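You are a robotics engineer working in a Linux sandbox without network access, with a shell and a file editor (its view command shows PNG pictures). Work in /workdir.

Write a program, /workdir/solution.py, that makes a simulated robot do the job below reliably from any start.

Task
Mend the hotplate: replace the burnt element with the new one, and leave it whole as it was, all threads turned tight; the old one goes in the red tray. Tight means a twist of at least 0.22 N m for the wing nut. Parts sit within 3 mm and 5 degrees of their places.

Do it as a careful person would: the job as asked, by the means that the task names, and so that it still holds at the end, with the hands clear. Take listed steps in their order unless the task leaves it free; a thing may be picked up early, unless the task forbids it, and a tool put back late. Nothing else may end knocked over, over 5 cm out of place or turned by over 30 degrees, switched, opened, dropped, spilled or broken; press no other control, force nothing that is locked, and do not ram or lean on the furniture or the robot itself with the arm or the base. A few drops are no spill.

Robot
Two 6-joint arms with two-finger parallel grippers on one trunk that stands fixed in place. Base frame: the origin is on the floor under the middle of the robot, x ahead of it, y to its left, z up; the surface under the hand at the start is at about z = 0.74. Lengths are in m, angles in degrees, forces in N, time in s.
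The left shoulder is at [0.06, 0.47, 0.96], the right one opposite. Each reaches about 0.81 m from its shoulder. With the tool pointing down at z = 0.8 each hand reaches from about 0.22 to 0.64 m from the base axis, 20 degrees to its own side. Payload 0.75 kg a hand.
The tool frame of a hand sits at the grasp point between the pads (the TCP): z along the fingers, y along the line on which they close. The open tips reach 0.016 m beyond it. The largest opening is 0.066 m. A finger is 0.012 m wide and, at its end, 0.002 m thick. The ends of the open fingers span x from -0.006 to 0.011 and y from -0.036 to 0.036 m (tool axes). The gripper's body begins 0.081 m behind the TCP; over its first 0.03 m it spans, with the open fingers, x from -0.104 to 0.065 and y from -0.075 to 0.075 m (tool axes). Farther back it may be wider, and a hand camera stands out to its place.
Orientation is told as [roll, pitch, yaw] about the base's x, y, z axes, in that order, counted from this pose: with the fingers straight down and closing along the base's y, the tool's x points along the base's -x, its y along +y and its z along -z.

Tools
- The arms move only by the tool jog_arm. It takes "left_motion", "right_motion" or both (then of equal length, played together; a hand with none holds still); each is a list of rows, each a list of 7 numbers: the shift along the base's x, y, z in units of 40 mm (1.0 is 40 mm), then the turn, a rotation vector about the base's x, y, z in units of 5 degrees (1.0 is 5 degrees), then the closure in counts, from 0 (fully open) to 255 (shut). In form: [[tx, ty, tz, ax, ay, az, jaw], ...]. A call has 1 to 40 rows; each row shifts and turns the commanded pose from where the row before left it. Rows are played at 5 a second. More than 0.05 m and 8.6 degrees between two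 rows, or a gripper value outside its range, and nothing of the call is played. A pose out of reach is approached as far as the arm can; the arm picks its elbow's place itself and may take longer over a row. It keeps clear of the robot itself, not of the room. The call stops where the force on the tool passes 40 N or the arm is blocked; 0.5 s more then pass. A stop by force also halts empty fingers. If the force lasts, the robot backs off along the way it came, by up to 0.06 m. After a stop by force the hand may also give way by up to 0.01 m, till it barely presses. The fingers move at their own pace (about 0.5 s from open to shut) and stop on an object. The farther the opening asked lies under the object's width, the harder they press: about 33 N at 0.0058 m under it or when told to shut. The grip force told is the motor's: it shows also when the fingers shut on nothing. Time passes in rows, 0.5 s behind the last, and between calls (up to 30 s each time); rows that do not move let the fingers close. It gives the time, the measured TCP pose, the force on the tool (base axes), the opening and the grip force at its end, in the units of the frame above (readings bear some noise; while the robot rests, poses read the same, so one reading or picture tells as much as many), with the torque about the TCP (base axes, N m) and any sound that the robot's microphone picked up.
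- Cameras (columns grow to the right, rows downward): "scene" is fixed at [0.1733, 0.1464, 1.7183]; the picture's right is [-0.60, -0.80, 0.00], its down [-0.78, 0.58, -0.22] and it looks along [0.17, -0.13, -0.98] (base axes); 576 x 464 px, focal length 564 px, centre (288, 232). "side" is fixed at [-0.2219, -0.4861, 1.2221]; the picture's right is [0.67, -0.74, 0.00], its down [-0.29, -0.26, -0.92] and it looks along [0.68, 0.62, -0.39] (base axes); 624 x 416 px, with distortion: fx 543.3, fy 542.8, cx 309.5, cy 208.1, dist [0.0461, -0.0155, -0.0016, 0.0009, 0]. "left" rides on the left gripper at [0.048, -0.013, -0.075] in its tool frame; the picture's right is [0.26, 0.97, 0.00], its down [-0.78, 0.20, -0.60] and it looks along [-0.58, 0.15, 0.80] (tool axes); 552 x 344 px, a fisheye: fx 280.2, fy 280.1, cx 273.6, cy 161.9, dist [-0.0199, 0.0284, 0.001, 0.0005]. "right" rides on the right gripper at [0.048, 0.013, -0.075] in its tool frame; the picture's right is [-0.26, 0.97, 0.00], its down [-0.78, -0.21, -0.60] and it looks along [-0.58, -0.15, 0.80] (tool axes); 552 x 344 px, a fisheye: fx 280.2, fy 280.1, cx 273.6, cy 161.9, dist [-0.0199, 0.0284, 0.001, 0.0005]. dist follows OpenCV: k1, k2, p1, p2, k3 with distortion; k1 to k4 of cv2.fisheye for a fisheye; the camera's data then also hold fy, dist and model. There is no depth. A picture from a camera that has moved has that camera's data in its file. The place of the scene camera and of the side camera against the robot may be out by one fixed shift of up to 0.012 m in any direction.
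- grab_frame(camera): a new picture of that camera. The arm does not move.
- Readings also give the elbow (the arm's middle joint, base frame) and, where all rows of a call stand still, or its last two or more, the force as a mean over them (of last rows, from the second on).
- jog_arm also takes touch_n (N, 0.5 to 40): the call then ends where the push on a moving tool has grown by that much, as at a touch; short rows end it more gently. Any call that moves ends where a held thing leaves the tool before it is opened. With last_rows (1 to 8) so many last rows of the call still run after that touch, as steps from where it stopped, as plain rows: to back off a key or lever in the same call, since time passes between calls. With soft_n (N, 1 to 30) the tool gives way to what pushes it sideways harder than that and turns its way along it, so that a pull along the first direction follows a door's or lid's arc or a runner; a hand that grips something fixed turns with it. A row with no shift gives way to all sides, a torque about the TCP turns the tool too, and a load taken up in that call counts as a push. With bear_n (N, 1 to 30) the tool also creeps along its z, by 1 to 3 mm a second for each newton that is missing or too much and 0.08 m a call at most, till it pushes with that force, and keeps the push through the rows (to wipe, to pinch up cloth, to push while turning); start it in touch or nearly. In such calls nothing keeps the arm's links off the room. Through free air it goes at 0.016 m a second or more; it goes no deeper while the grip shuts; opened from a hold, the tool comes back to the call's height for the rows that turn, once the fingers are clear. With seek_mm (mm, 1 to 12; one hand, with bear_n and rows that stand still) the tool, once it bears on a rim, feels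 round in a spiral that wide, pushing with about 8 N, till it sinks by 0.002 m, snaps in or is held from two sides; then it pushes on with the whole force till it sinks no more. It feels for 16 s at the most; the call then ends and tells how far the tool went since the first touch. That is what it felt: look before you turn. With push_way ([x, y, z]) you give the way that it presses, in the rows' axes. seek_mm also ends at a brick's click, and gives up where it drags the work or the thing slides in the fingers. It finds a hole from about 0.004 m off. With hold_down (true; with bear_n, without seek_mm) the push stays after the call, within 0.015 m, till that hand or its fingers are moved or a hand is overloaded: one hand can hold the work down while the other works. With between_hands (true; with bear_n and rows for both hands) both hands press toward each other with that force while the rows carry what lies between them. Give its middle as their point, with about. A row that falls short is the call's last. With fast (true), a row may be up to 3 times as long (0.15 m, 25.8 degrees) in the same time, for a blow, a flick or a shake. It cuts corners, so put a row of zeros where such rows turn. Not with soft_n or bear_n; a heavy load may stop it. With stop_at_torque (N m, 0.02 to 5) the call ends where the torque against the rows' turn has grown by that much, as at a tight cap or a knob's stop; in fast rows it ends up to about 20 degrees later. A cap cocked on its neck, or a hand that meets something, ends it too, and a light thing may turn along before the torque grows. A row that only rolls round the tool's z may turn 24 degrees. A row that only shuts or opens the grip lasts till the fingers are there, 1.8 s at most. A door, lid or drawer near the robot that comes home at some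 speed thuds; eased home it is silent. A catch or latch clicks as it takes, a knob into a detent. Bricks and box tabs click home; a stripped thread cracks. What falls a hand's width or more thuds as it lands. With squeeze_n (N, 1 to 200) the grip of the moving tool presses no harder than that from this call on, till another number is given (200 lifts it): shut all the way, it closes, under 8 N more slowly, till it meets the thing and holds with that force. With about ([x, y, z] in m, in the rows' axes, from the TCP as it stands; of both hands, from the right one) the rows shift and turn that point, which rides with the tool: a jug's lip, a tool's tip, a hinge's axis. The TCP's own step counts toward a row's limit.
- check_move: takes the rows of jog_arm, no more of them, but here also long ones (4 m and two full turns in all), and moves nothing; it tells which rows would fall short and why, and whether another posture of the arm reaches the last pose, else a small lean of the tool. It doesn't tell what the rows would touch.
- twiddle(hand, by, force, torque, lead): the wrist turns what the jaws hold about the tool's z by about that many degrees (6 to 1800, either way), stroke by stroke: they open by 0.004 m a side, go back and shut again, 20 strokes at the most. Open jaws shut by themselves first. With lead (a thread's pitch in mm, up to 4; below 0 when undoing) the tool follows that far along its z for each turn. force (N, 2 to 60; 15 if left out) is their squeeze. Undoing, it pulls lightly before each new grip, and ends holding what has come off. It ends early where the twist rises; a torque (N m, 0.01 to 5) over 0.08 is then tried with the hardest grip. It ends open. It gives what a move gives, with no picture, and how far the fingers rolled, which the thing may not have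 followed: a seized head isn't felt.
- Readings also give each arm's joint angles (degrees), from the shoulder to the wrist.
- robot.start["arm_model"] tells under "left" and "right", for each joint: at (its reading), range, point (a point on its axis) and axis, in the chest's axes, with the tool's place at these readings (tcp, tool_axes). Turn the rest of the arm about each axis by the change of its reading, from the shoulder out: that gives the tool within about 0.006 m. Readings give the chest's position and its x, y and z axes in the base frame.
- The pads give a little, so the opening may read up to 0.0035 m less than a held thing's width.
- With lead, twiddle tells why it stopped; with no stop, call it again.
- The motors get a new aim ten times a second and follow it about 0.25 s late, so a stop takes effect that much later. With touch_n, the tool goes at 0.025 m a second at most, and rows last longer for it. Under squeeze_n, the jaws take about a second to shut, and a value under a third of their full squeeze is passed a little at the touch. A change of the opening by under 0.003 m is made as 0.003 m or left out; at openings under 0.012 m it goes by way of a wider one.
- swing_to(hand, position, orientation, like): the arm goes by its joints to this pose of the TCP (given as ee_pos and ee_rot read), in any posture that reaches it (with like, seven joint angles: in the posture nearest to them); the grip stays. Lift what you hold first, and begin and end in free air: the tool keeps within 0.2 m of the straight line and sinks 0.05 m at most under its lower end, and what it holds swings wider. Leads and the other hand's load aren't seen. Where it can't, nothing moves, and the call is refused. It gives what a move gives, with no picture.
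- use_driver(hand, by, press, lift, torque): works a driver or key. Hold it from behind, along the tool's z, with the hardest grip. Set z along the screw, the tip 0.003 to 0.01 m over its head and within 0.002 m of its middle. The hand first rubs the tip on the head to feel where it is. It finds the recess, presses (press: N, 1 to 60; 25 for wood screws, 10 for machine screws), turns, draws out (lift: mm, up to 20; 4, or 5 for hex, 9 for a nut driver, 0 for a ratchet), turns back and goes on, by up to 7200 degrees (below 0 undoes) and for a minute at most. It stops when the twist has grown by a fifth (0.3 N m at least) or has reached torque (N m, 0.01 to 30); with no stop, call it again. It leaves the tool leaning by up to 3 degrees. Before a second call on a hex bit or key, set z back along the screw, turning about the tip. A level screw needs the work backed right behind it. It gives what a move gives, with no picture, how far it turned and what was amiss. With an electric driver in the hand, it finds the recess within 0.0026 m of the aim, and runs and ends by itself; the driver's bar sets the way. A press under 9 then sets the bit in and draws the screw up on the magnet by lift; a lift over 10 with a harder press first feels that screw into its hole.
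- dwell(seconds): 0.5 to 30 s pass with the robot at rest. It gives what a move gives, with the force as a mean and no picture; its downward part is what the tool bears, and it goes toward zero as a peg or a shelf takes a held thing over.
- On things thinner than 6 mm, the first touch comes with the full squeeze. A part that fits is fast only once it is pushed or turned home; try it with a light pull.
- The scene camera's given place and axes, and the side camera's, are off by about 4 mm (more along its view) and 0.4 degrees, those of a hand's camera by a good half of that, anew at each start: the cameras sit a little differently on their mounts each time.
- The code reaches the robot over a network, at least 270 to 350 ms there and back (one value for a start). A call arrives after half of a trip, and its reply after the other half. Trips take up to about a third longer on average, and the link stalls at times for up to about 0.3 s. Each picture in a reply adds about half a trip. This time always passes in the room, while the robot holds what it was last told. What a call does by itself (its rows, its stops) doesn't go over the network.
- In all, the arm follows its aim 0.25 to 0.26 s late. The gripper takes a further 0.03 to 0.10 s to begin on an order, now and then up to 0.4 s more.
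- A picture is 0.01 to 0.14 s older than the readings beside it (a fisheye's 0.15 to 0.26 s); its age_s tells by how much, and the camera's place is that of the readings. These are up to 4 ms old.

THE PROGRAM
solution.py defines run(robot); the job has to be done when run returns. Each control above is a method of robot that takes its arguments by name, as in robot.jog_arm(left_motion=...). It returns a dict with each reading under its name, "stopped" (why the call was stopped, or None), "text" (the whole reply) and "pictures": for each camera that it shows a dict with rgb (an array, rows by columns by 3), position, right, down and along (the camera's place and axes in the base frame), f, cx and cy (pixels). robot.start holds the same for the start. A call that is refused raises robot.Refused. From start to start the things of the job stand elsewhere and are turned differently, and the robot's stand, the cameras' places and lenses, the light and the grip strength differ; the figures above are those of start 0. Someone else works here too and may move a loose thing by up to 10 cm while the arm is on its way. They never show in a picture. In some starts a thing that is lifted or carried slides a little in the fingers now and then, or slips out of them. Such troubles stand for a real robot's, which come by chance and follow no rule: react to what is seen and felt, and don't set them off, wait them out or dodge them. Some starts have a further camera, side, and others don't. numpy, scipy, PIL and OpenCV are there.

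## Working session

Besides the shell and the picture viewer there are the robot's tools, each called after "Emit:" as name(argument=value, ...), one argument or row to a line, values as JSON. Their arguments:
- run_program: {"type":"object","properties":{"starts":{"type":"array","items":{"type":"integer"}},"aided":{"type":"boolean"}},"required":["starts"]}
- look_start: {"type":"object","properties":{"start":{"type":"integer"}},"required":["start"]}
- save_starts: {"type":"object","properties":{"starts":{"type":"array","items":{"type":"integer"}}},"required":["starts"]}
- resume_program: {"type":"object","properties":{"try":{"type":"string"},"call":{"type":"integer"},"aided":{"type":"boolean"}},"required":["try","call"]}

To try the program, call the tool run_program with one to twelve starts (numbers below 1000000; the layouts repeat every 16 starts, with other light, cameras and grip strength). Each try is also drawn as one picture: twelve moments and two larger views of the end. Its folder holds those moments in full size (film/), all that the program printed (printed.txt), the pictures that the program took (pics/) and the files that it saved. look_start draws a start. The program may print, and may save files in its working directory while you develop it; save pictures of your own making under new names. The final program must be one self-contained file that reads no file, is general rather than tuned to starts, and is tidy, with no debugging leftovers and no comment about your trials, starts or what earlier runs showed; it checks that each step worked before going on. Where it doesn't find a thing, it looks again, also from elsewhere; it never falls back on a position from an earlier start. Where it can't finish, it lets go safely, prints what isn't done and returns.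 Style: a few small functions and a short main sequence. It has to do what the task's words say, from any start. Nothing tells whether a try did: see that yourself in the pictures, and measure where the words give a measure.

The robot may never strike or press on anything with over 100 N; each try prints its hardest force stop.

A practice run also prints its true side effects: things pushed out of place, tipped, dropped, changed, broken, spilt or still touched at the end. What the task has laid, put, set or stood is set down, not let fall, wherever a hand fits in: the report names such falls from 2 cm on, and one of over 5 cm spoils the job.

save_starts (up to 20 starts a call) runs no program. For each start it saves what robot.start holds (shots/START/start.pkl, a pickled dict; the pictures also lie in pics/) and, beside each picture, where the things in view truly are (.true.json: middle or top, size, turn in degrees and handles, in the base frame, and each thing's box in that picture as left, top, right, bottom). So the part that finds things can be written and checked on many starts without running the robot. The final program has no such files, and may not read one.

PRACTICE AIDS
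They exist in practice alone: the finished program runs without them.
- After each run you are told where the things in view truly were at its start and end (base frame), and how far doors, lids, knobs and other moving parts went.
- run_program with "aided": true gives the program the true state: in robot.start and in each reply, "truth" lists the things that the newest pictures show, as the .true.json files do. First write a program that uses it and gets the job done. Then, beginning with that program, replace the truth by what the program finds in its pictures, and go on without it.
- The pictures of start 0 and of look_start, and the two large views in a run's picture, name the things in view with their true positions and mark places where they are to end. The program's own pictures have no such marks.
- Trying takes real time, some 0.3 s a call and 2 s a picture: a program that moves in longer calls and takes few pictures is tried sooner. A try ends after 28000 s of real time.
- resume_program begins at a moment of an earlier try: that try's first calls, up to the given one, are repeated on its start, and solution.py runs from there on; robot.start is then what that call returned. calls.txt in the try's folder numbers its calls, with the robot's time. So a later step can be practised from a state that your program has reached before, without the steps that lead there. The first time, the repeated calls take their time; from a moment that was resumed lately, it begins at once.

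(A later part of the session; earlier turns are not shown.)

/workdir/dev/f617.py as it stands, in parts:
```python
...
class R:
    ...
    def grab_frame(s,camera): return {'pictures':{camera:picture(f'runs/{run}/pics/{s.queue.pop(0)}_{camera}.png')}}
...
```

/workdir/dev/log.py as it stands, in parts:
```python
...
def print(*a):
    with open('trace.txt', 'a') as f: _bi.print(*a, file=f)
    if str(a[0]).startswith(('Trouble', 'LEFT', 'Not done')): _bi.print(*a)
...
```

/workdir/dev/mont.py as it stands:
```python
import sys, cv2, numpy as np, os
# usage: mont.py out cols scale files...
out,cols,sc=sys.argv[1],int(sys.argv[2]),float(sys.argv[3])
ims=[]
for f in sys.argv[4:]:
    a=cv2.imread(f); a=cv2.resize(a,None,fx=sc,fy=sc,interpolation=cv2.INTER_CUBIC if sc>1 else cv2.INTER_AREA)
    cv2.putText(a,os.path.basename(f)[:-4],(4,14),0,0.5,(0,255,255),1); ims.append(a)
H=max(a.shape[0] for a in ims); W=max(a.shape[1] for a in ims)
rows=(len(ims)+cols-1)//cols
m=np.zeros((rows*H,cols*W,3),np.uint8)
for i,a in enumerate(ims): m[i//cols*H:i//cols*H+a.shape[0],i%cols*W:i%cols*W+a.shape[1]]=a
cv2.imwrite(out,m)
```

View /workdir/runs/044_start717/film.png

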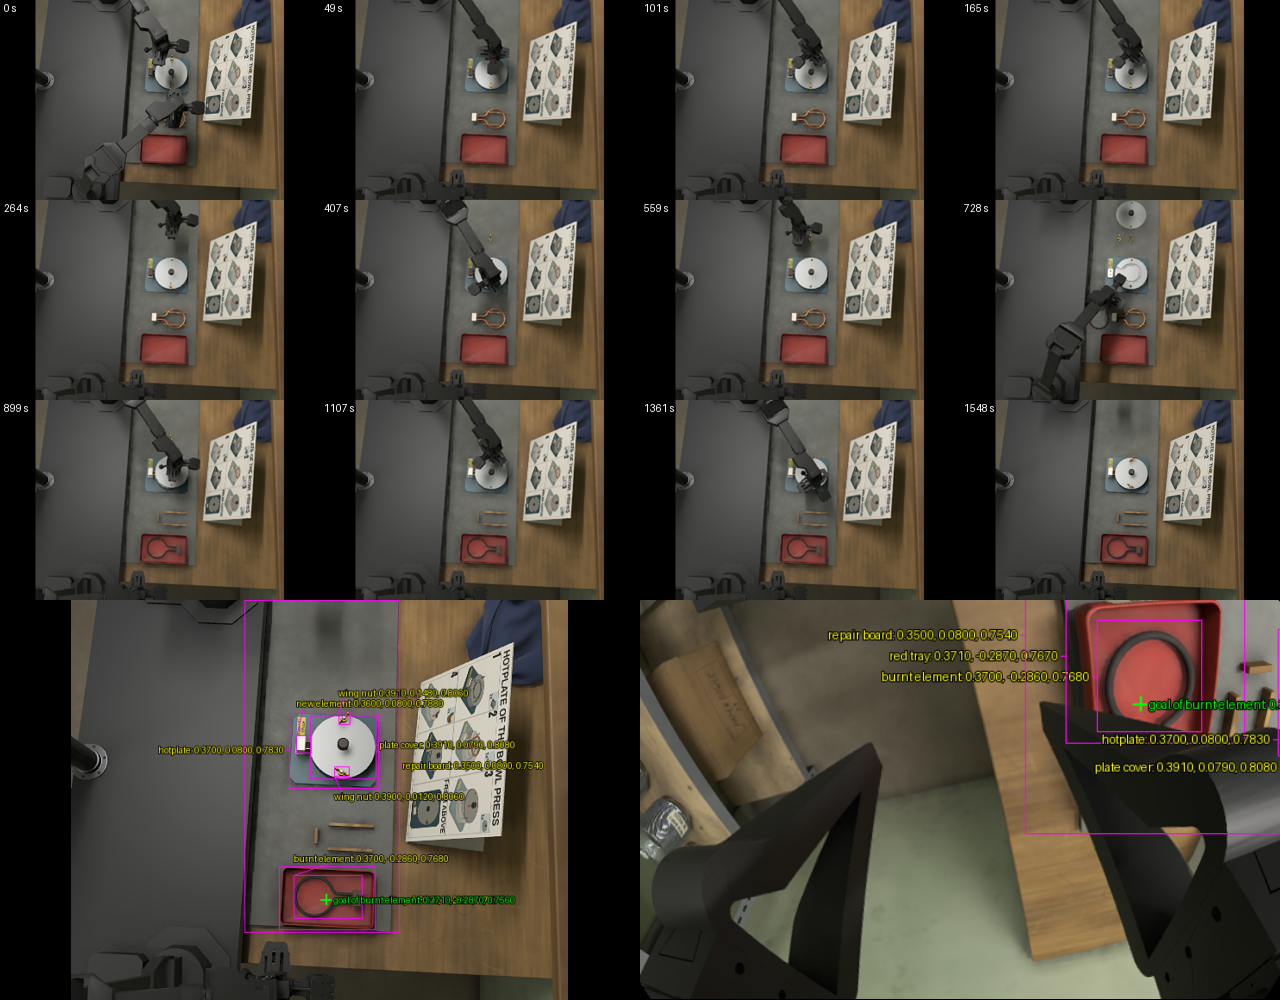

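```bash
cd /workdir && cat dev/tight.py; echo -----; cat dev/log.py; echo -----; cat dev/trace.py; echo -----; cat dev/build.py; echo ----; cat dev/replay.py | head -40; echo ----; cat dev/probe.py | head -40
```

```text
import re,glob,sys,pickle,numpy as np
for d in sorted(x for p in sys.argv[1:] for x in glob.glob(f'runs/{p}')):
    log,st,_=pickle.load(open(d+'/log.pkl','rb')); t=open(d+'/trace.txt').read()
    for m in re.finditer(r'#(\d+)\] tightened (\w+) in (\d+) \(\S+ (\S+)',t):
        end,n=int(m[1]),int(m[3]); side='left' if 'left_motion' in log[end-1][1] else 'right'
        q=[l[2][f'{side}_joint angles'][6] for l in log[end-n-1:end]]; M=[l[2][f'{side}_moment'][2] for l in log[end-n-1:end]]
        def truth(i,step):
            while log[i][0]!='grab_frame': i+=step
            return min((x for x in log[i][2]['truth'] if x['name']=='wing nut'),key=lambda x:abs(x['centre'][2]-.806)*5-np.sign(float(m[4]))*x['centre'][1]*.1)['yaw']
        print(d[5:],side[0],f'{(truth(end,1)+180)%180-180:.0f} gf {log[end-1][2][side+"_gripper_force"]:.0f}',' '.join(f'{abs(a-q[0]):.0f}:{b:.2f}' for a,b in zip(q,M)))
-----


# ---- development only: keeps every call and reply, and checkpoints
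import pickle as _pickle, os as _os
import builtins as _bi
def print(*a):
    with open('trace.txt', 'a') as f: _bi.print(*a, file=f)
    if str(a[0]).startswith(('Trouble', 'LEFT', 'Not done')): _bi.print(*a)
class Logged:
    def __init__(s, robot):
        s._r = robot; s.start = robot.start; s.Refused = robot.Refused; s.log = []; s.base = 0
    def __getattr__(s, name):
        f = getattr(s._r, name)
        def call(**kw):
            r = f(**kw)
            s.log.append((name, kw, {k: v for k, v in r.items() if k != 'pictures'})); s.last = r
            return r
        return call
    def save(s, extra=None):
        _pickle.dump((s.log, {k: v for k, v in s.start.items() if k != 'pictures'}, extra), open('log.pkl', 'wb'))
np.set_printoptions(precision=2, suppress=True, linewidth=250)
def f1(a): return ' '.join(f'{x:.1f}' for x in np.ravel(a))
def f2(a): return ' '.join(f'{x:.2f}' for x in np.ravel(a))
def pp(T): 
    z=T[:3,2]*np.sign(T[2,2]); return f"({f1(T[:3,3]*1000)} | lean {f1(np.degrees(z[:2]))} yaw {yaw_of(T if T[2,2]>0 else T@DOWN):.1f})"
def show(h, tag='', frame=np.eye(4)):
    r = h.reply
    print(f"[{r.get('t')} #{h.robot.base+len(h.robot.log)}] {tag} {pp(inv(frame)@h.place)} F {f1(h['contact_force'])} M {f2(h['moment'])} w {h['grip_width']*1000:.1f} q6 {h['joint angles'][6]}", r['stopped'] or '')
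def extra(r):
    keep = [l for l in r['text'].split('\n') if not l.startswith(('left_', 'right_', 'chest', 't:', 'right joints'))]
    print('   TEXT', keep)
def truth(r, *names):
    print('   TRUTH', [(t['name'], t.get('centre'), t['yaw'], t.get('tilt')) for t in r.get('truth', []) if t['name'] in names])
class _P(_pickle.Pickler):
    def persistent_id(s, o):
        if isinstance(o, Logged): return 'robot'
        if isinstance(o, Shape) or o is ELEMENT_GRIPS or o is NUT_GRIPS or o is COVER_GRIPS or isinstance(o, type) and globals().get(o.__name__) is o:
            return next(k for k, v in globals().items() if v is o)
class _U(_pickle.Unpickler):
    def persistent_load(s, k): return s.robot if k == 'robot' else globals()[k]
def checkpoint(robot, tag, state):
    n = robot.base + len(robot.log)
    _P(open(f'ck_{tag}.pkl', 'wb')).dump((n, state)); print(f'== checkpoint {tag} at call {n}')
def restore(robot, path):
    u = _U(open(path, 'rb')); u.robot = robot
    robot.base, state = u.load(); return state
-----


# ---- development only: trace
import time as _time
_T0=_time.time()
def _wrap(owner, name, after, before=None):
    f = owner[name] if isinstance(owner, dict) else getattr(owner, name)
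    def g(*a, **k):
        st = before(*a) if before else None
        r = f(*a, **k); after(st, r, *a, **(k if name in ("play", "go") else {})); return r
    g.__name__ = name
    if isinstance(owner, dict): owner[name] = g
    else: setattr(owner, name, g)
_B = [None]; _FITS = []
def _H():
    b = _B[0]; return b.base.place if b and b.base.place is not None else np.eye(4)
def _tr(name):
    r = getattr(_B[0].robot, 'last', {}); key = {'cover': 'plate cover', 'tray': 'red tray', 'board': 'repair board'}.get(name, 'wing nut' if 'nut' in name else name)
    return ' TRUE ' + str([(t.get('centre'), t['yaw'], t.get('tilt')) for t in r.get('truth', []) if t['name'] == key]) if 'truth' in r else ''
def _bf(fits, good=0.7, best=None, _f=best_fit):
    n = [0]
    def count():
        for x in fits: n[0] += 1; yield x
    r = _f(count(), good, best); _FITS.append(f'{r.share:.2f}/{r.count}/n{n[0]}' if r else 'none'); return r
best_fit = _bf
def _d(a, b): return f1(gap(a, b) * ([1000] * 3 + [1] * 3)) if b is not None else '-'
def _n(): r = _B[0].robot; return r.base + len(r.log)
_wrap(Hand, 'locate', lambda st, r, h, v, marks, *a: print(f'     #{_n()} loc {h.side} {marks[0].name} {_FITS[-1]} d {_d(h.place, st)}'), lambda h, *a: h.place)
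_wrap(Hand, 'calibrate', lambda st, r, h, v: print('     calibrated', h.side, h.calibrated, _d(h.mount, h.told_mount)))
_wrap(Bench, 'find', lambda st, r, b, t, *a: print(f'     #{_n()} find {t.name} {r} {_FITS[-1]} d {_d(t.place, st) if r else ""} at {pp(inv(_H()) @ t.place) if r and t is not b.base else pp(t.place) if r else ""} on {getattr(t.on, "name", None)}{_tr(t.name)}'), lambda b, t, *a: t.place)
_wrap(Bench, 'find_in_hand', lambda st, r, b, h, v: print(f'     #{_n()} held {h.load.name} slide {h.slide():.1f} {_FITS[-1]} off {_d(inv(PAD @ inv(PAD)) @ PAD @ h.load.local @ h.hold.tool @ inv(PAD), at())} at {pp(inv(_H()) @ h.load.place)}{_tr(h.load.name)}'))
_wrap(Hand, 'settle', lambda st, r, h, goal, *a: show(h, f'settled {len(h.robot.log) - st} miss {_d(goal, h.place)}', _H()), lambda h, *a: len(h.robot.log))
_wrap(Hand, 'force', lambda st, r, h, *a: show(h, f'forced {len(h.robot.log) - st} left {r * 1000:.1f}', _H()), lambda h, *a: len(h.robot.log))
_wrap(Hand, 'go', lambda st, r, h, *a, **k: show(h, f'{h.side} go miss {_d(a[-1], h.place)}', _H()))
_wrap(Hand, 'grip', lambda st, r, h, w: show(h, 'gripped', _H()) if not w else None)
_wrap(Hand, 'play', lambda st, r, h, *a, **k: (show(h, 'stroke' if k.get('stop_at_torque') else 'STOP', _H()), extra(h.reply) if r else 0) if r or k.get('stop_at_torque') else None)
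_wrap(globals(), 'tighten', lambda st, r, h: show(h, f'tightened {r} in {len(h.robot.log) - st}', _H()), lambda h: len(h.robot.log))
_wrap(globals(), 'plan', lambda st, r, b, t, *a: print(f'  plan {t.name} {r.hand.side} w{r.grip.width * 1000:.0f} cost {r.cost:.1f} from {pp(inv(_H()) @ t.handle @ r.grip.tool)} to {pp(inv(_H()) @ r.place @ inv(t.place) @ t.handle @ r.grip.tool)} last {r.last} {_time.process_time() - st:.1f}s') if r else print('  no plan'), lambda *a: _time.process_time())
def _att(bench, step, thing, *a, _f=attempt):
    if not a: checkpoint(bench.robot, f'{len(_STEPS)}', (bench, len(_STEPS))); _STEPS.append(0)
    print(f'== {step.__name__} {thing.name}  real {_time.time() - _T0:.0f}s cpu {_time.process_time():.0f}s'); return _f(bench, step, thing, *a)
attempt = _att; _STEPS = []
RESUME = None; UPTO = None
def run(robot, _run=run):
    robot = Logged(robot)
    global Bench, job
    B, J = Bench, job
    first = 0
    if RESUME and robot.start['t'] > 0:
        _B[0], first = restore(robot, RESUME); _STEPS.extend([0] * first)
        b = _B[0]
        if not hasattr(b, 'dice'): b.dice = np.random.default_rng(0)
        for t in (b.base, b.tray, b.board, b.leaflet, *b.parts):
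            n = Thing(t.name, t.shape); t.stances, t.lying = n.stances, n.lying
    else: _B[0] = B(robot)
    job = lambda b: J(b)[first:UPTO]
    try:
        b = _B[0]; steps = job(b)
        while steps and attempt(b, *steps[0]): steps.pop(0)
        finish(b); print('LEFT UNDONE', [(s.__name__, t.name) for s, t in steps], f'real {_time.time() - _T0:.0f}s cpu {_time.process_time():.0f}s')
    finally: robot.save()
-----
import sys,glob
# build.py [extra files...]: src + extras -> solution.py
s=''.join(open(f).read() for f in sorted(glob.glob('/workdir/src/*.py')) if not any(f.endswith(a[1:]) for a in sys.argv[1:] if a[0]=='-'))
for f in sys.argv[1:]:
    if f[0]!='-': s+='\n'+open(f).read()
open('/workdir/solution.py','w').write(s)
compile(s,'solution.py','exec')
----
import sys,re; sys.path.insert(0,'/workdir/dev')
from lib import *
import cv2, numpy as np, json, pickle, glob
g=load('*.py'); exec(open('/workdir/dev/log.py').read(),g); del g['print']; globals().update({k:v for k,v in g.items() if k!='__builtins__'})
class R: pass
def replay(run,ck,call):
    """bench of checkpoint ck, and the picture of that call"""
    r=R(); bench,_=restore(r,f'{run}/ck_{ck}.pkl')
    log,st,_=pickle.load(open(f'{run}/log.pkl','rb')); r.start=st
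    first=int(re.search(r'at call (\d+)',open(f'{run}/trace.txt').read()).group(1))
    grabs=[i+1+first for i,l in enumerate(log) if l[0]=='grab_frame']
    pics=sorted((p for p in glob.glob(f'{run}/pics/*.png') if not os.path.basename(p).startswith('000')),key=lambda p:int(os.path.basename(p).split('_')[0]))
    path=pics[len(pics)-len(grabs)+grabs.index(call)]; cam=log[call-1-first][1]['camera']; assert cam in path,(cam,path)
    v=View(picture(path)); h=next((h for h in bench.hands if h.side==cam),None)
    if h:
        h.reply=next(l[2] for l in log[:call-first][::-1] if l[0]!='grab_frame'); h.take_reading(v.told@h.told_mount)
    return bench,h,v,log[call-1-first][2]
----
def run(robot):
    s = robot.start
    print('t', s['t'], 'stopped', s.get('stopped'))
    for k in ('ee_pos', 'ee_rot', 'contact_force', 'moment', 'grip_width', 'joint angles'):
        print(k, s.get('left_' + k))
    print([l for l in s.get('text', '').split('\n') if not l.startswith(('left_', 'right_', 'chest', 't:', 'right joints'))])
    r = robot.grab_frame(camera='left')
    print([(t['name'], t.get('centre'), t['yaw'], t.get('tilt')) for t in r.get('truth', []) if 'nut' in t['name']])
    r = robot.grab_frame(camera='side')
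    print([(t['name'], t.get('centre'), t['yaw'], t.get('tilt')) for t in r.get('truth', []) if 'nut' in t['name']])
```

```bash
cd /workdir && cat src/e_hand.py
```

```text
# ---------------------------------------------------------------- one arm

JOINTS = [0, 1, 3, 4, 5, 6]
STIFFNESS = np.radians([160, 250, 500, 90, 110, 10])  # N m for each degree that a joint lags
ROW = np.array([0.04] * 3 + [5] * 3)
FULL_WIDTH = 0.066
REACH = 0.588  # of the wrist from the shoulder, short of a straight elbow
BODY_FRONT = 0.145  # ahead of the shoulders; no nearer does the robot let a tool come down to the bench


class Trouble(Exception):
    """A step did not work out."""


class Arm:
    """The geometry of one arm. Its joints are worked out in the frame of its readings; true poses lie a shift away."""

    def __init__(self, start, side):
        model = start['arm_model'][side]
        chest = pose(start['chest position'])
        chest[:3, :3] = np.transpose(start['chest axes'])
        self.zero, self.limits = np.array(model['at'])[JOINTS], np.array(model['range'])[JOINTS]
        self.axes = unit(np.array(model['axis'])[JOINTS] @ chest[:3, :3].T)
        self.points = carry(chest, np.array(model['point'])[JOINTS])
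        self.rest = told_pose(start, side)
        self.shift, self.wrist_in_tool = np.zeros(3), np.append(carry(inv(self.rest), self.points[4]), 1)
        self.roll_sign = np.sign(self.axes[5] @ self.rest[:3, 2])

    @property
    def shoulder(self):
        return self.points[1] + self.shift

    def unshifted(self, tool):
        return at(*-self.shift) @ tool

    def chain(self, joints):
        """Tool pose at these joint angles, and how it shifts and turns for each degree of each joint."""
        link, axes, points = np.eye(4), [], []
        for axis, point, angle in zip(self.axes, self.points, joints - self.zero):
            axes.append(link[:3, :3] @ axis)
            points.append(carry(link, point))
            link = link @ pose(point, axis * angle) @ pose(-point)
        tool = link @ self.rest
        return tool, np.vstack([np.radians(np.cross(axes, tool[:3, 3] - points)).T, np.transpose(axes)])

    def wrist(self, tool):
        """Where the wrist is, seen from the shoulder."""
        return (tool @ self.wrist_in_tool)[..., :3] - self.shoulder

    def bearing(self, tool):
        wrist = self.wrist(tool)
        return np.degrees(np.arctan2(wrist[..., 1], wrist[..., 0]))

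    def solve(self, tool):
        """Joint angles for a tool pose, with the elbow up and the wrist not flipped."""
        waist = self.zero[0] + wrap(self.bearing(tool) - self.bearing(self.rest)) * self.axes[0, 2]
        joints = np.array([waist, 25, 85, 0, 70, 0])
        joints[5] = turn_of(inv(self.chain(joints)[0]) @ tool)[2] * self.roll_sign
        for _ in range(20):
            now, slope = self.chain(joints)
            miss = gap(tool, now)
            if np.abs(miss / ROW).max() < 2e-4:
                joints[5] = wrap(joints[5])
                return joints
            step = np.linalg.lstsq(slope, miss, rcond=None)[0]
            joints += step * min(1, 35 / np.abs(step).max())
        raise Trouble('a pose is out of reach')

    def manages(self, tool):
        """Whether a true tool pose leaves every joint some room."""
        try:
            joints = self.solve(self.unshifted(tool))
        except Trouble:
            return False
        return (np.minimum(joints - self.limits[:, 0], self.limits[:, 1] - joints) > (10, 3, 10, 10, 10, 10)).all()

    def slope(self, tool):
        return self.chain(self.solve(tool))[1]

    def lag(self, tool, way):
        """How far each joint comes to rest behind its command when it moves this way (-1, 0 or 1)."""
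        reach = np.linalg.norm((tool[:3, 3] - self.shoulder)[:2])
        return np.array([0, -3.1 * reach, -0.2, 0, 0, 0]) + way * np.array([0.08, 2.1 * reach, 0.3, 0.12, 0.2, 0.15])

    def line(self, start, goal, pace):
        """Poses along a straight line; the wrist rolls the way that its range allows."""
        spin = (self.solve(goal)[5] - self.solve(start)[5]) * self.roll_sign
        spin += wrap(turn_of(inv(start) @ goal)[2] - spin)
        twist = gap(goal @ at(yaw=-spin), start)
        count = np.ceil(max(np.linalg.norm(twist[:3]) / pace, (np.linalg.norm(twist[3:]) + abs(spin)) / 8.4, 1))
        return [nudged(start, twist * t) @ at(yaw=spin * t) for t in np.arange(1, count + 1) / count]

    def path(self, start, goal):
        """The true poses, close together, on the line from one to another."""
        start, goal = self.unshifted(start), self.unshifted(goal)
        return at(*self.shift) @ np.array([start] + self.line(start, goal, 0.01))

    def facing(self, point, offset):
        """A tool pose, offset from a point, that is turned away from the shoulder and leans only as reach needs."""
        bearing = np.degrees(np.arctan2(*(point - self.shoulder)[1::-1]))
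        for lean in range(45):
            tool = at(*point, bearing) @ pose(turn=(0, -lean, 0)) @ DOWN @ offset
            if np.linalg.norm(self.wrist(tool)) < REACH - 3 * MM:
                return tool
        raise Trouble('a place is out of reach')

    def at_height(self, tool, height):
        """A tool pose raised to a height, and drawn in as far as reach needs."""
        tool = raised(tool, max(0, height - tool[2, 3]))
        wrist = self.wrist(tool)
        excess = max(0, np.linalg.norm(wrist[:2]) - np.sqrt(REACH ** 2 - wrist[2] ** 2))
        return at(*-excess * unit(wrist[:2])) @ tool

    def wrist_bend(self, tools):
        """How far each of some tools points below the line of the forearm."""
        wrist = self.wrist(tools)
        upper, fore = np.linalg.norm(self.points[[2, 4]] - self.points[[1, 2]], axis=1)
        span, out = np.linalg.norm(wrist, axis=1), np.sum(tools[:, :2, 2] * unit(wrist[:, :2]), axis=1)
        sag = np.arccos(np.clip((span ** 2 + fore ** 2 - upper ** 2) / (2 * span * fore), -1, 1))
        return np.degrees(np.arcsin(wrist[:, 2] / span) - sag + np.arctan2(-tools[:, 2, 2], out))

    def strain(self, tools):
        """How awkward each of some tool poses on the bench is for the arm; infinite where it can't work."""
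        stretch = np.linalg.norm(self.wrist(tools) + (0, 0, 0.025), axis=-1)
        roll = wrap(yaw_of(tools @ DOWN) - self.bearing(tools))
        tilt, bend = tilt_of(tools @ DOWN), self.wrist_bend(tools)
        room = tools[:, 0, 3] - self.shoulder[0] - BODY_FRONT - 0.052 * np.abs(tools[:, 0, 1])
        strain = (np.maximum(stretch - 0.555, 0) / 0.02) ** 2 + (roll / 110) ** 2 + (tilt / 14) ** 2
        strain += (np.maximum(0.03 - room, 0) / 0.01) ** 2 + (np.maximum(30 - bend, 0) / 6) ** 2
        works = (stretch < REACH) & (np.abs(roll) < 150) & (tilt < 54) & (room > 0) & (bend > 19) & (bend < 112)
        return np.where(works, strain, np.inf)


def told_pose(reply, side):
    turn = Rotation.from_euler('xyz', reply[f'{side}_ee_rot'], degrees=True).as_rotvec(degrees=True)
    return pose(reply[f'{side}_ee_pos'], turn) @ DOWN


def finger_poses(width):
    return [np.diag([1, side, 1, 1]) @ at(y=width / 2) for side in (1, -1)]


def gripper_points(width):
    """Points on the gripper, in the tool frame."""
    finger = np.vstack([FINGER.sketch[:24], KNUCKLE.sketch[:12]])
    return np.vstack([GRIPPER_BODY.sketch] + [carry(side, finger) for side in finger_poses(width)])


class Hand:
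    """An arm with its gripper and camera. Poses given to it are true ones; it corrects its own readings."""

    def __init__(self, robot, side):
        self.robot, self.side, self.reply, self.arm = robot, side, robot.start, Arm(robot.start, side)
        self.place = self.reading = self.command = self.arm.rest
        self.offsets = np.zeros(9)
        self.doubt = np.diag([1.5, 1, 1, 4, 1.5, 1.5, 0.008, 0.008, 0.008]) ** 2
        self.bias, self.jaw = np.zeros(6), 0
        self.mount = self.told_mount = inv(View(robot.start['pictures'][side]).told) @ self.reading
        self.home = at(0.27, 0.96 * self.arm.shoulder[1], BOARD_TOP + 0.19) @ DOWN
        self.load = self.hold = None
        self.drags = [0.1]  # the twists read while the wrist rolled freely
        self.in_step = self.calibrated = self.located = False

    def __getitem__(self, name):
        return np.array(self.reply[f'{self.side}_{name}'], float)

    def call(self, tool, **arguments):
        try:
            self.reply = getattr(self.robot, tool)(**arguments)
        except self.robot.Refused as refusal:
            self.in_step = False
            raise Trouble(f'{tool} was refused: {refusal}') from refusal
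        self.take_reading(told_pose(self.reply, self.side))

    def error_slope(self, tool):
        """How the true pose differs from the reading: by an offset in each joint, and by a shift."""
        return np.hstack([self.arm.slope(tool), np.eye(6)[:, :3]])

    def take_reading(self, reading):
        self.reading, self.place = reading, nudged(reading, self.error_slope(reading) @ self.offsets)

    def reading_for(self, goal):
        """What the pose will read when the tool is truly at goal."""
        reading = self.arm.unshifted(goal)
        for _ in range(2):
            reading = nudged(goal, -self.error_slope(reading) @ self.offsets)
        return reading

    def aim(self, reading, way):
        """The command under which the arm, coming this way, gets to a reading."""
        return nudged(reading, self.arm.slope(reading) @ (self.arm.lag(reading, way) + self.bias))

    def get_in_step(self):
        """Gives the arm a known command again, after a stop; it needs free air."""
        if not self.in_step:
            self.bias = np.zeros(6)
            command = self.aim(self.reading, 0)
            position = command[:3, 3].round(4)
            angles = Rotation.from_matrix((command @ DOWN)[:3, :3]).as_euler('xyz', degrees=True)
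            self.call('swing_to', hand=self.side, position=position.tolist(), orientation=angles.tolist(),
                      like=self['joint angles'].tolist())
            self.command, self.in_step = pose(position, turn_of(command)), True

    def play(self, steps, rest=2, **options):
        """Plays rows, each a commanded pose or an opening of the fingers; returns why it was stopped, if it was."""
        rows, commands = [], [self.command]
        for step in [*steps, *[None] * rest]:
            if np.ndim(step) == 0 and step is not None:
                self.jaw = round(255 * (1 - min(step, FULL_WIDTH) / FULL_WIDTH))
            commands.append(pose(step[:3, 3].round(4), turn_of(step)) if np.ndim(step) else commands[-1])
            rows.append([*(gap(commands[-1], commands[-2]) / ROW).round(6).tolist(), self.jaw])
        for first in range(0, len(rows), 40):
            self.call('jog_arm', **{f'{self.side}_motion': rows[first:first + 40]}, **options)
            self.command = commands[min(first + 40, len(rows))]
            stopped = self.reply['stopped'] or 'out of reach' in self.reply['text'] and 'it fell short'
            if stopped:
                self.command, self.in_step = self.reading, False
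            if self.load and self['grip_width'] < self.hold.width - 6 * MM:
                lost = self.load
                self.let_go(None)
                raise Trouble(f'the {lost.name} slipped out of the fingers')
            if stopped:
                return stopped
        return None

    def slide(self):
        """How far the load has slid or turned in the fingers since they shut, in mm or degrees."""
        moved = inv(self.hold.tool) @ inv(self.load.local)
        return max(np.linalg.norm(moved[:3, 3]) / MM, np.linalg.norm(turn_of(moved)) / 2)

    def take_hold(self, thing, place, grip):
        """Notes that a thing, now at place, rides with the hand."""
        thing.set(place, self)
        thing.lifted_from, self.load, self.hold = place, thing, grip._replace(tool=inv(thing.local))

    def let_go(self, onto):
        self.load.set(self.load.place, onto)
        self.load = None

    def go(self, *goals, pace=0.03):
        """Moves along straight lines through true poses."""
        readings = [self.reading] + [self.reading_for(goal) for goal in goals]
        ways = np.clip(np.diff([self.arm.solve(reading) for reading in readings], axis=0) / 0.3, -1, 1)
        commands = [self.command] + [self.aim(*pair) for pair in zip(readings[1:], ways)]
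        stopped = self.play([row for ends in zip(commands, commands[1:]) for row in self.arm.line(*ends, pace)])
        if stopped:
            raise Trouble(f'the {self.side} hand was held up: {stopped}')

    def turns_for(self, miss, wrist):
        """The turns of the joints that make up for a miss; without the wrist, for its shift alone."""
        slope = self.arm.slope(self.reading)
        if wrist:
            return np.linalg.solve(slope, miss)
        return np.append(np.linalg.solve(slope[:3, :3], miss[:3]), np.zeros(3))

    def turn_joints(self, turns, way, push=0.0):
        """Turns the joints a little, and adds what it takes to push upward with so many newtons."""
        slope = self.arm.slope(self.reading)
        command = self.aim(nudged(self.reading, slope @ turns), way)
        command = nudged(command, slope @ (np.degrees(slope[2] * push) / STIFFNESS))
        return self.play(self.arm.line(self.command, command, 8 * MM))

    def settle(self, goal, within=0.5 * MM, tries=15):
        """Brings the tool to a nearby goal. The wrist sticks and slips, so the last bit is left to the big joints."""
        for attempt in range(tries):
            miss, slack = gap(goal, self.place), within * (1 + attempt / 7)
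            aligned = np.linalg.norm(miss[3:]) < min(1300 * slack, 2)
            if aligned and np.linalg.norm(miss[:3] * (1, 1, 0.4)) < slack:
                return
            turns, before = self.turns_for(miss, not aligned), self.arm.solve(self.reading)
            if aligned and abs(miss[2]) < slack and abs(turns[1]) < 0.15:
                turns[:3] = np.insert(np.linalg.solve(self.arm.slope(self.reading)[:2, [0, 2]], miss[:2]), 1, 0)
            way = np.sign(turns) * (np.abs(turns) > 0.025)
            if self.turn_joints(turns, way):
                break
            short = turns - wrap(self.arm.solve(self.reading) - before)
            self.bias = np.clip(self.bias + 0.7 * np.abs(way) * np.clip(short, -0.4, 0.4), -1, 1)
        if not near(goal, self.place, 4 * MM, 3):
            self.in_step = False
            raise Trouble(f'the {self.side} hand does not get to its place')

    def force(self, goal, limit, wrist=True, step=3 * MM):
        """Pushes or pulls the tool straight up or down to goal, ever harder up to limit; returns what is left."""
        effort, left = 0.0, (goal - self.place)[2, 3]
        sign = np.sign(left)
        most = limit + (13 if sign > 0 else 4)  # the joints' friction reads as force, too
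        while left * sign > 0.5 * MM and effort < 1.5 * limit + 6 and -sign * self['contact_force'][2] < most:
            turns = self.turns_for(gap(raised(goal, sign * step - left), self.place), wrist)
            stopped = self.turn_joints(turns, np.clip(turns / 0.1, -1, 1), sign * effort)
            gone, left = sign * (left - (goal - self.place)[2, 3]), (goal - self.place)[2, 3]
            effort = max(0.0, effort + 5 * (1 - gone / (0.6 * step)))
            if stopped:
                break
        return left * sign

    def ease(self):
        """Stops pressing, and stays where it is; friction holds the shoulder without any bias."""
        self.bias[1] = 0
        self.play(self.arm.line(self.command, self.aim(self.reading, 0), 8 * MM))

    def rolls(self, angle, pace=22, rise=0.0):
        """Rows that roll the wrist alone, counterclockwise from above for a positive angle."""
        count = max(1, np.ceil(abs(angle) / pace))
        return [raised(self.command, rise * t) @ at(yaw=-angle * t) for t in np.arange(1, count + 1) / count]

    def grip(self, width):
        self.play([width], rest=4)
        return float(self['grip_width'])

    def fingers(self, shapes=(FINGER, KNUCKLE)):
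        """The fingers, in the camera's frame."""
        return [(shape, self.mount @ side) for shape in shapes for side in finger_poses(float(self['grip_width']))]

    @property
    def camera(self):
        """From the base frame to the camera's."""
        return self.mount @ inv(self.place)

    def picture(self):
        view = View(self.robot.grab_frame(camera=self.side)['pictures'][self.side])
        self.take_reading(view.told @ self.told_mount)
        return view

    def calibrate(self, view):
        """Finds how the camera sits on its mount from the fingers in its picture."""
        found = Fit(view, self.fingers([FINGER]), self.fingers([KNUCKLE]), self.told_mount,
                    [2 * MM, 2 * MM, 3 * MM, 0.2, 0.2, 0.2], (20, 12, 6, 3, 2, 2))
        if found.share > 0.85:
            self.mount, self.calibrated = found.motion @ self.mount, True

    def locate(self, view, landmarks, others, shifts=((0, 0),)):
        """Corrects the readings by things whose places are known; shifts say how far off these may seem to be."""
        camera, pivot = self.camera, pose(self.place[:3, 3])
        root = np.linalg.cholesky(self.doubt + np.diag([0.1] * 3 + [0.2] * 3 + [0.3 * MM] * 3) ** 2)
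        spread = -self.error_slope(self.reading) @ root
        lever = landmarks[0].place[:3, 3] - pivot[:3, 3]
        seeming = (spread[:3] + np.radians(np.cross(spread[3:].T, lever)).T)[:2]
        found = best_fit(Fit(view, seen_by(camera, landmarks), self.fingers() + seen_by(camera, others),
                             camera @ pivot, spread, reaches, np.linalg.pinv(seeming) @ shift)
                         for shift in shifts for reaches in (NARROW, WIDE))
        if found.share > 0.55 and found.count > 60:
            self.offsets = self.offsets + root @ found.amount
            self.doubt = root @ inv(np.eye(9) * 0.9 + found.sureness * 0.1) @ root.T
            self.take_reading(self.reading)
            self.arm.shift, self.located = self.offsets[6:], True
        return found
```

```bash
cd /workdir && ls -d runs/*/log.pkl 2>/dev/null | sed 's#runs/##; s#_start.*##' | sort | uniq -c | tr '\n' ' '; echo; timeout 500 python3 dev/tight.py '024_*' '041_*' '036_*' '033_*' 2>&1 | cut -c1-200 | sort -k3,3n | head -70
```

```text
      1 002       3 003       1 004       1 005       2 006       1 007       1 008       1 009       1 010       1 011       1 012       1 014       1 015       1 016       6 017      12 018       1 019      12 020      12 021      12 022      12 023      12 024       2 025       2 026       6 029       4 030       1 032       1 033       2 036       2 040       1 042 
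033_start329 l -173 gf 33 0:-0.04 1:0.31 4:0.32 7:0.34 10:0.39 13:0.45 16:0.52 18:0.56
036_start425 l -169 gf 28 0:-0.04 2:0.18 4:0.34 7:0.35 10:0.45 13:0.48 16:0.43 19:0.57
024_start59 l -146 gf 34 0:0.00 1:0.33 5:0.34 8:0.28 10:0.38 14:0.31 16:0.47 19:0.51 22:0.59
024_start67 l -134 gf 33 0:-0.07 1:0.24 4:0.32 7:0.27 10:0.29 13:0.30 16:0.33 19:0.43 22:0.38 25:0.44 29:0.44 30:0.73
024_start70 l -134 gf 33 0:0.01 2:0.24 5:0.26 8:0.22 11:0.26 14:0.41 17:0.45 20:0.44 23:0.40 26:0.44 29:0.45 31:0.71
024_start63 l -132 gf 32 0:-0.11 2:0.24 4:0.28 7:0.36 10:0.36 13:0.40 16:0.47 19:0.49 22:0.58
024_start61 l -131 gf 28 0:-0.01 1:0.29 5:0.29 7:0.36 10:0.32 13:0.44 16:0.43 19:0.49 22:0.50 25:0.51 28:0.55 31:0.68
024_start65 l -131 gf 27 0:-0.04 2:0.25 5:0.33 7:0.35 10:0.36 13:0.45 16:0.45 19:0.47 22:0.57
024_start68 l -131 gf 33 0:-0.15 2:0.22 4:0.30 8:0.20 10:0.30 14:0.34 16:0.45 19:0.48 22:0.52 24:0.56
024_start69 l -130 gf 33 0:-0.01 2:0.29 4:0.40 7:0.43 10:0.55 13:0.61
024_start62 l -129 gf 27 0:-0.01 2:0.29 5:0.34 7:0.44 10:0.47 13:0.53 16:0.57
024_start66 l -129 gf 30 0:-0.14 1:0.24 4:0.30 7:0.23 10:0.36 13:0.30 16:0.36 18:0.51 22:0.42 24:0.68
024_start65 l -126 gf 27 0:-0.03 1:0.33 4:0.39 7:0.40 10:0.44 13:0.51 16:0.56
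024_start60 l -124 gf 33 0:-0.15 1:0.23 4:0.26 7:0.25 10:0.28 13:0.29 16:0.33 19:0.31 22:0.47 24:0.44 28:0.46 30:0.55 33:0.55 36:0.54 39:0.59
024_start70 l -124 gf 33 0:-0.02 1:0.23 4:0.33 7:0.42 10:0.47 13:0.51 16:0.54 18:0.63
036_start511 l -124 gf 30 0:-0.16 1:0.16 4:0.36 6:0.42 10:0.49 12:0.48 15:0.57
024_start67 l -123 gf 33 0:-0.01 2:0.33 5:0.27 8:0.27 11:0.35 14:0.40 17:0.34 20:0.40 22:0.42 25:0.50 29:0.45 31:0.52 34:0.53 37:0.62
024_start61 l -121 gf 28 0:0.03 2:0.25 5:0.33 7:0.39 10:0.46 13:0.50 16:0.56
024_start66 l -120 gf 30 0:0.02 2:0.26 4:0.26 7:0.29 11:0.38 13:0.35 16:0.45 19:0.46 22:0.53 25:0.55 29:0.42 32:0.50 34:0.64
024_start60 l -115 gf 33 0:-0.07 1:0.27 4:0.35 7:0.34 10:0.32 13:0.42 16:0.45 19:0.48 22:0.54 25:0.61
024_start63 l -115 gf 32 0:-0.09 2:0.31 5:0.36 7:0.46 10:0.47 13:0.53 16:0.54 19:0.60
024_start64 l -115 gf 33 0:0.02 1:0.29 4:0.38 7:0.45 10:0.52 13:0.60
024_start62 l -114 gf 27 0:-0.08 1:0.28 4:0.44 7:0.47 10:0.52 12:0.57
024_start68 l -114 gf 33 0:-0.11 1:0.20 4:0.40 7:0.39 9:0.46 12:0.51 15:0.52 18:0.55 21:0.56
033_start329 l -114 gf 33 0:-0.02 1:0.33 4:0.38 7:0.42 10:0.45 13:0.52 16:0.60
024_start64 l -111 gf 33 0:0.10 2:0.28 4:0.29 8:0.27 10:0.36 14:0.39 16:0.41 19:0.52 22:0.53 25:0.60
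024_start69 l -111 gf 34 0:0.03 1:0.35 4:0.36 7:0.36 10:0.45 13:0.37 16:0.51 19:0.48 21:0.57
036_start511 l -93 gf 31 0:-0.08 2:0.24 4:0.33 7:0.38 10:0.41 13:0.43 16:0.55 19:0.48 22:0.48 25:0.57
036_start425 l -67 gf 28 0:-0.08 2:0.26 5:0.39 8:0.38 11:0.44 14:0.52 17:0.60
024_start59 r -7 gf 33 0:-0.12 1:0.25 4:0.32 7:0.32 10:0.41 13:0.41 16:0.44 19:0.52 22:0.61
```

```bash
cd /workdir && python3 - <<'EOF'
L=[l.split() for l in open('runs/044_start717/calls.txt')]
t=[float(l[1]) for l in L]
s=''
for i,l in enumerate(L):
    if 560<t[i]<1010:
        s+=f"{l[0]}{'JSG'[['jog_arm','swing_to','grab_frame'].index(l[3])]}{t[i]-t[i-1]:.1f} "
print(s)
print([(l[0],l[1]) for l in L if l[3]=='swing_to'])
EOF
```

```text
297J2.4 298G0.3 299J2.8 300J3.1 301G0.4 302J2.6 303J2.8 304G0.4 305J2.6 306G0.3 307J1.7 308J1.5 309J1.5 310J2.0 311J2.1 312J1.4 313J1.5 314J1.5 315J1.4 316J1.5 317J1.4 318J1.5 319J1.5 320J1.4 321J1.5 322J1.5 323J1.4 324J1.5 325J1.5 326J1.6 327G0.3 328J4.2 329J2.6 330G0.4 331J2.1 332G0.3 333J2.7 334J1.4 335J1.5 336J1.5 337J1.7 338J2.1 339J2.4 340G0.3 341J3.5 342J3.6 343G0.4 344J3.0 345J2.9 346G0.4 347J2.4 348G0.3 349J1.9 350J2.0 351J2.0 352J1.5 353J1.5 354J1.4 355J1.5 356J1.4 357J1.5 358J1.5 359J1.7 360G0.3 361J5.1 362J2.2 363G0.3 364J2.1 365G0.4 366J1.9 367J1.7 368J1.5 369J1.4 370J1.5 371J1.8 372J2.1 373J2.7 374G0.3 375J4.9 376J5.1 377J2.3 378G0.3 379J3.3 380G0.4 381J5.2 382J2.4 383J1.5 384G0.4 385J4.6 386G0.4 387J3.9 388J2.1 389J2.5 390G0.3 391J4.9 392J2.2 393G0.3 394J2.2 395G0.3 396J1.7 397J1.5 398J1.4 399J1.5 400J1.7 401J2.0 402J2.5 403G0.3 404J2.4 405J2.7 406G0.3 407J3.1 408J2.9 409G0.4 410J2.6 411G0.4 412J2.0 413J1.4 414J2.1 415J2.3 416G0.3 417J3.9 418J1.7 419G0.3 420J2.3 421G0.3 422J1.8 423J2.1 424J1.5 425J1.4 426J2.3 427J1.8 428J1.9 429J2.3 430J2.1 431J2.0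 432J2.1 433J1.4 434J1.5 435J1.5 436J1.5 437J1.4 438J1.5 439J2.0 440J1.5 441J1.4 442J2.1 443J1.5 444J1.5 445J1.6 446J1.7 447J1.5 448J1.8 449J1.9 450J1.6 451J1.8 452J1.8 453G0.4 454J2.4 455J2.7 456G0.4 457J2.3 458S1.1 459J5.3 460J3.7 461G0.4 462J2.2 463J3.5 464G0.4 465J2.2 466J2.3 467G0.4 468J2.5 469G0.3 470J1.7 471J1.5 472J1.6 473J1.4 474J1.5 475J2.1 476J2.1 477G0.3 478J4.4 479J1.4 480G0.4 481J2.4 482G0.4 483J1.7 484J1.9 485J1.4 486J1.5 487J1.5 488J1.4 489J1.9 490J1.6 491J1.5 492J1.5 493J1.4 494J1.5 495J1.5 496J1.4 497J1.5 498J1.5 499J1.5 500J1.4 501J1.5 502J1.5 503J1.4 504J1.5 505J2.0 506G0.3 507J3.1 508J2.5 509G0.4 510J2.5 511J3.0 512G0.4 513J2.4 514J2.5 515G0.4 516J2.5 517G0.3 518J1.7 519J2.1 520J2.3 521G0.4 522J3.2 523J1.4 524G0.4 525J2.3 526G0.3 527J2.3 528J1.5 529J1.5 530J1.4 531J1.5 532J1.5 533J1.4 534J1.6 535J1.9 536J1.9 537G0.3 538J2.3 539J2.5 540G0.3 541J2.1 542J2.7 543G0.3 544J2.5 545G0.4 546J2.6 547J1.7 548J1.5 549J2.1 550J1.6 551J3.5 552J2.9 553G0.3 
[('5', '10.1'), ('7', '15.2'), ('458', '847.8'), ('653', '1204.1'), ('834', '1542.5')]
```

```bash
cd /workdir && cat > dev/probe2.py <<'EOF'
def run(robot):
    s = robot.start
    print('t', s['t'], 'stopped', s.get('stopped'))
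    for side in ('left', 'right'):
        for k in ('ee_pos', 'contact_force', 'grip_width'):
            print(side, k, s.get(f'{side}_{k}'))
    print([l for l in s.get('text', '').split('\n') if not l.startswith(('left_', 'right_', 'chest', 't:', 'right joints'))])
    r = robot.grab_frame(camera='left')
    print([(t['name'], t.get('centre'), t['yaw'], t.get('tilt')) for t in r.get('truth', []) if 'element' in t['name']])
EOF
cp dev/probe2.py solution.py
```

```text
(no output)
```

Emit:
resume_program(
  try="044_start717",
  call=451,
  aided=true,
)

```text
start 717: the program ran to its end; ended at 837 s after 1 calls; force stops 1, the hardest at 40 N; side effects: hot element is still touched; picture: runs/045_start717/film.png
truly, at the start (base frame, m): new element middle [0.389, -0.14, 0.774], turned -90.0 degrees; plate cover middle [0.39, 0.08, 0.808], turned -90.0 degrees; wing nut middle [0.39, 0.148, 0.806], turned -90.0 degrees; wing nut middle [0.39, 0.012, 0.806], turned -90.0 degrees; burnt element middle [0.359, 0.08, 0.788], turned -90.0 degrees; hot tray top [0.37, -0.287, 0.756], turned -90.0 degrees; hotplate middle [0.37, 0.08, 0.783], turned -90.0 degrees; repair board middle [0.35, 0.08, 0.754], turned -90.0 degrees; red tray middle [0.37, -0.287, 0.767], turned -90.0 degrees; hotplate leaflet middle [0.669, 0.06, 0.873], turned -94.0 degrees
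truly, at the end (base frame, m): new element middle [0.359, 0.08, 0.788], turned -90.0 degrees; plate cover middle [0.378, 0.411, 0.769], turned -89.0 degrees; wing nut middle [0.38, 0.272, 0.763], turned -89.0 degrees; wing nut middle [0.321, 0.27, 0.763], turned -89.0 degrees; burnt element middle [0.37, -0.286, 0.768], turned 90.0 degrees; hot tray top [0.37, -0.287, 0.756], turned -90.0 degrees; repair board middle [0.35, 0.08, 0.754], turned -90.0 degrees; hotplate middle [0.37, 0.08, 0.783], turned -90.0 degrees; hotplate leaflet middle [0.669, 0.06, 0.873], turned -94.0 degrees; red tray middle [0.37, -0.287, 0.767], turned -90.0 degrees
t 836.7 stopped stopped in row 5 (right hand): the force on the tool passed its limit at 40 N (the readings are from after the stop); the commanded pose is now the measured one
left ee_pos [0.2761, 0.4466, 0.9462]
left contact_force [-0.8, -0.1, -0.2]
left grip_width 0.0554
right ee_pos [0.285, 0.0825, 0.7997]
right contact_force [-2.3, -5.5, 0.8]
right grip_width 0.0374
['stops so far: 1, the hardest at 40 N', 'stopped in row 5 (right hand): the force on the tool passed its limit at 40 N (the readings are from after the stop); the commanded pose is now the measured one']
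[('new element', [0.359, 0.08, 0.788], -90.0, 0), ('burnt element', [0.37, -0.286, 0.768], 90.0, 5)]
```

```bash
cd /workdir && python3 dev/build.py && md5sum solution.py dev/final_v6.py && python3 dev/mont.py tmp/end44.png 4 0.62 runs/044_start7*/film/11_*.png && ls -la tmp/end44.png; for s in runs/044_start7*; do echo -n "$(basename $s): scene pics "; ls $s/pics | grep -c scene; done
```

```text
a5d3b4a888c9568772ea4ec4ef2c56f5  solution.py
a5d3b4a888c9568772ea4ec4ef2c56f5  dev/final_v6.py
-rw-r--r-- 1 agent agent 1167465 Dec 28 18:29 tmp/end44.png
044_start716: scene pics 6
044_start717: scene pics 6
044_start718: scene pics 6
044_start719: scene pics 6
044_start720: scene pics 6
044_start721: scene pics 6
044_start722: scene pics 6
044_start723: scene pics 6
044_start724: scene pics 6
044_start725: scene pics 6
044_start726: scene pics 6
044_start727: scene pics 6
```

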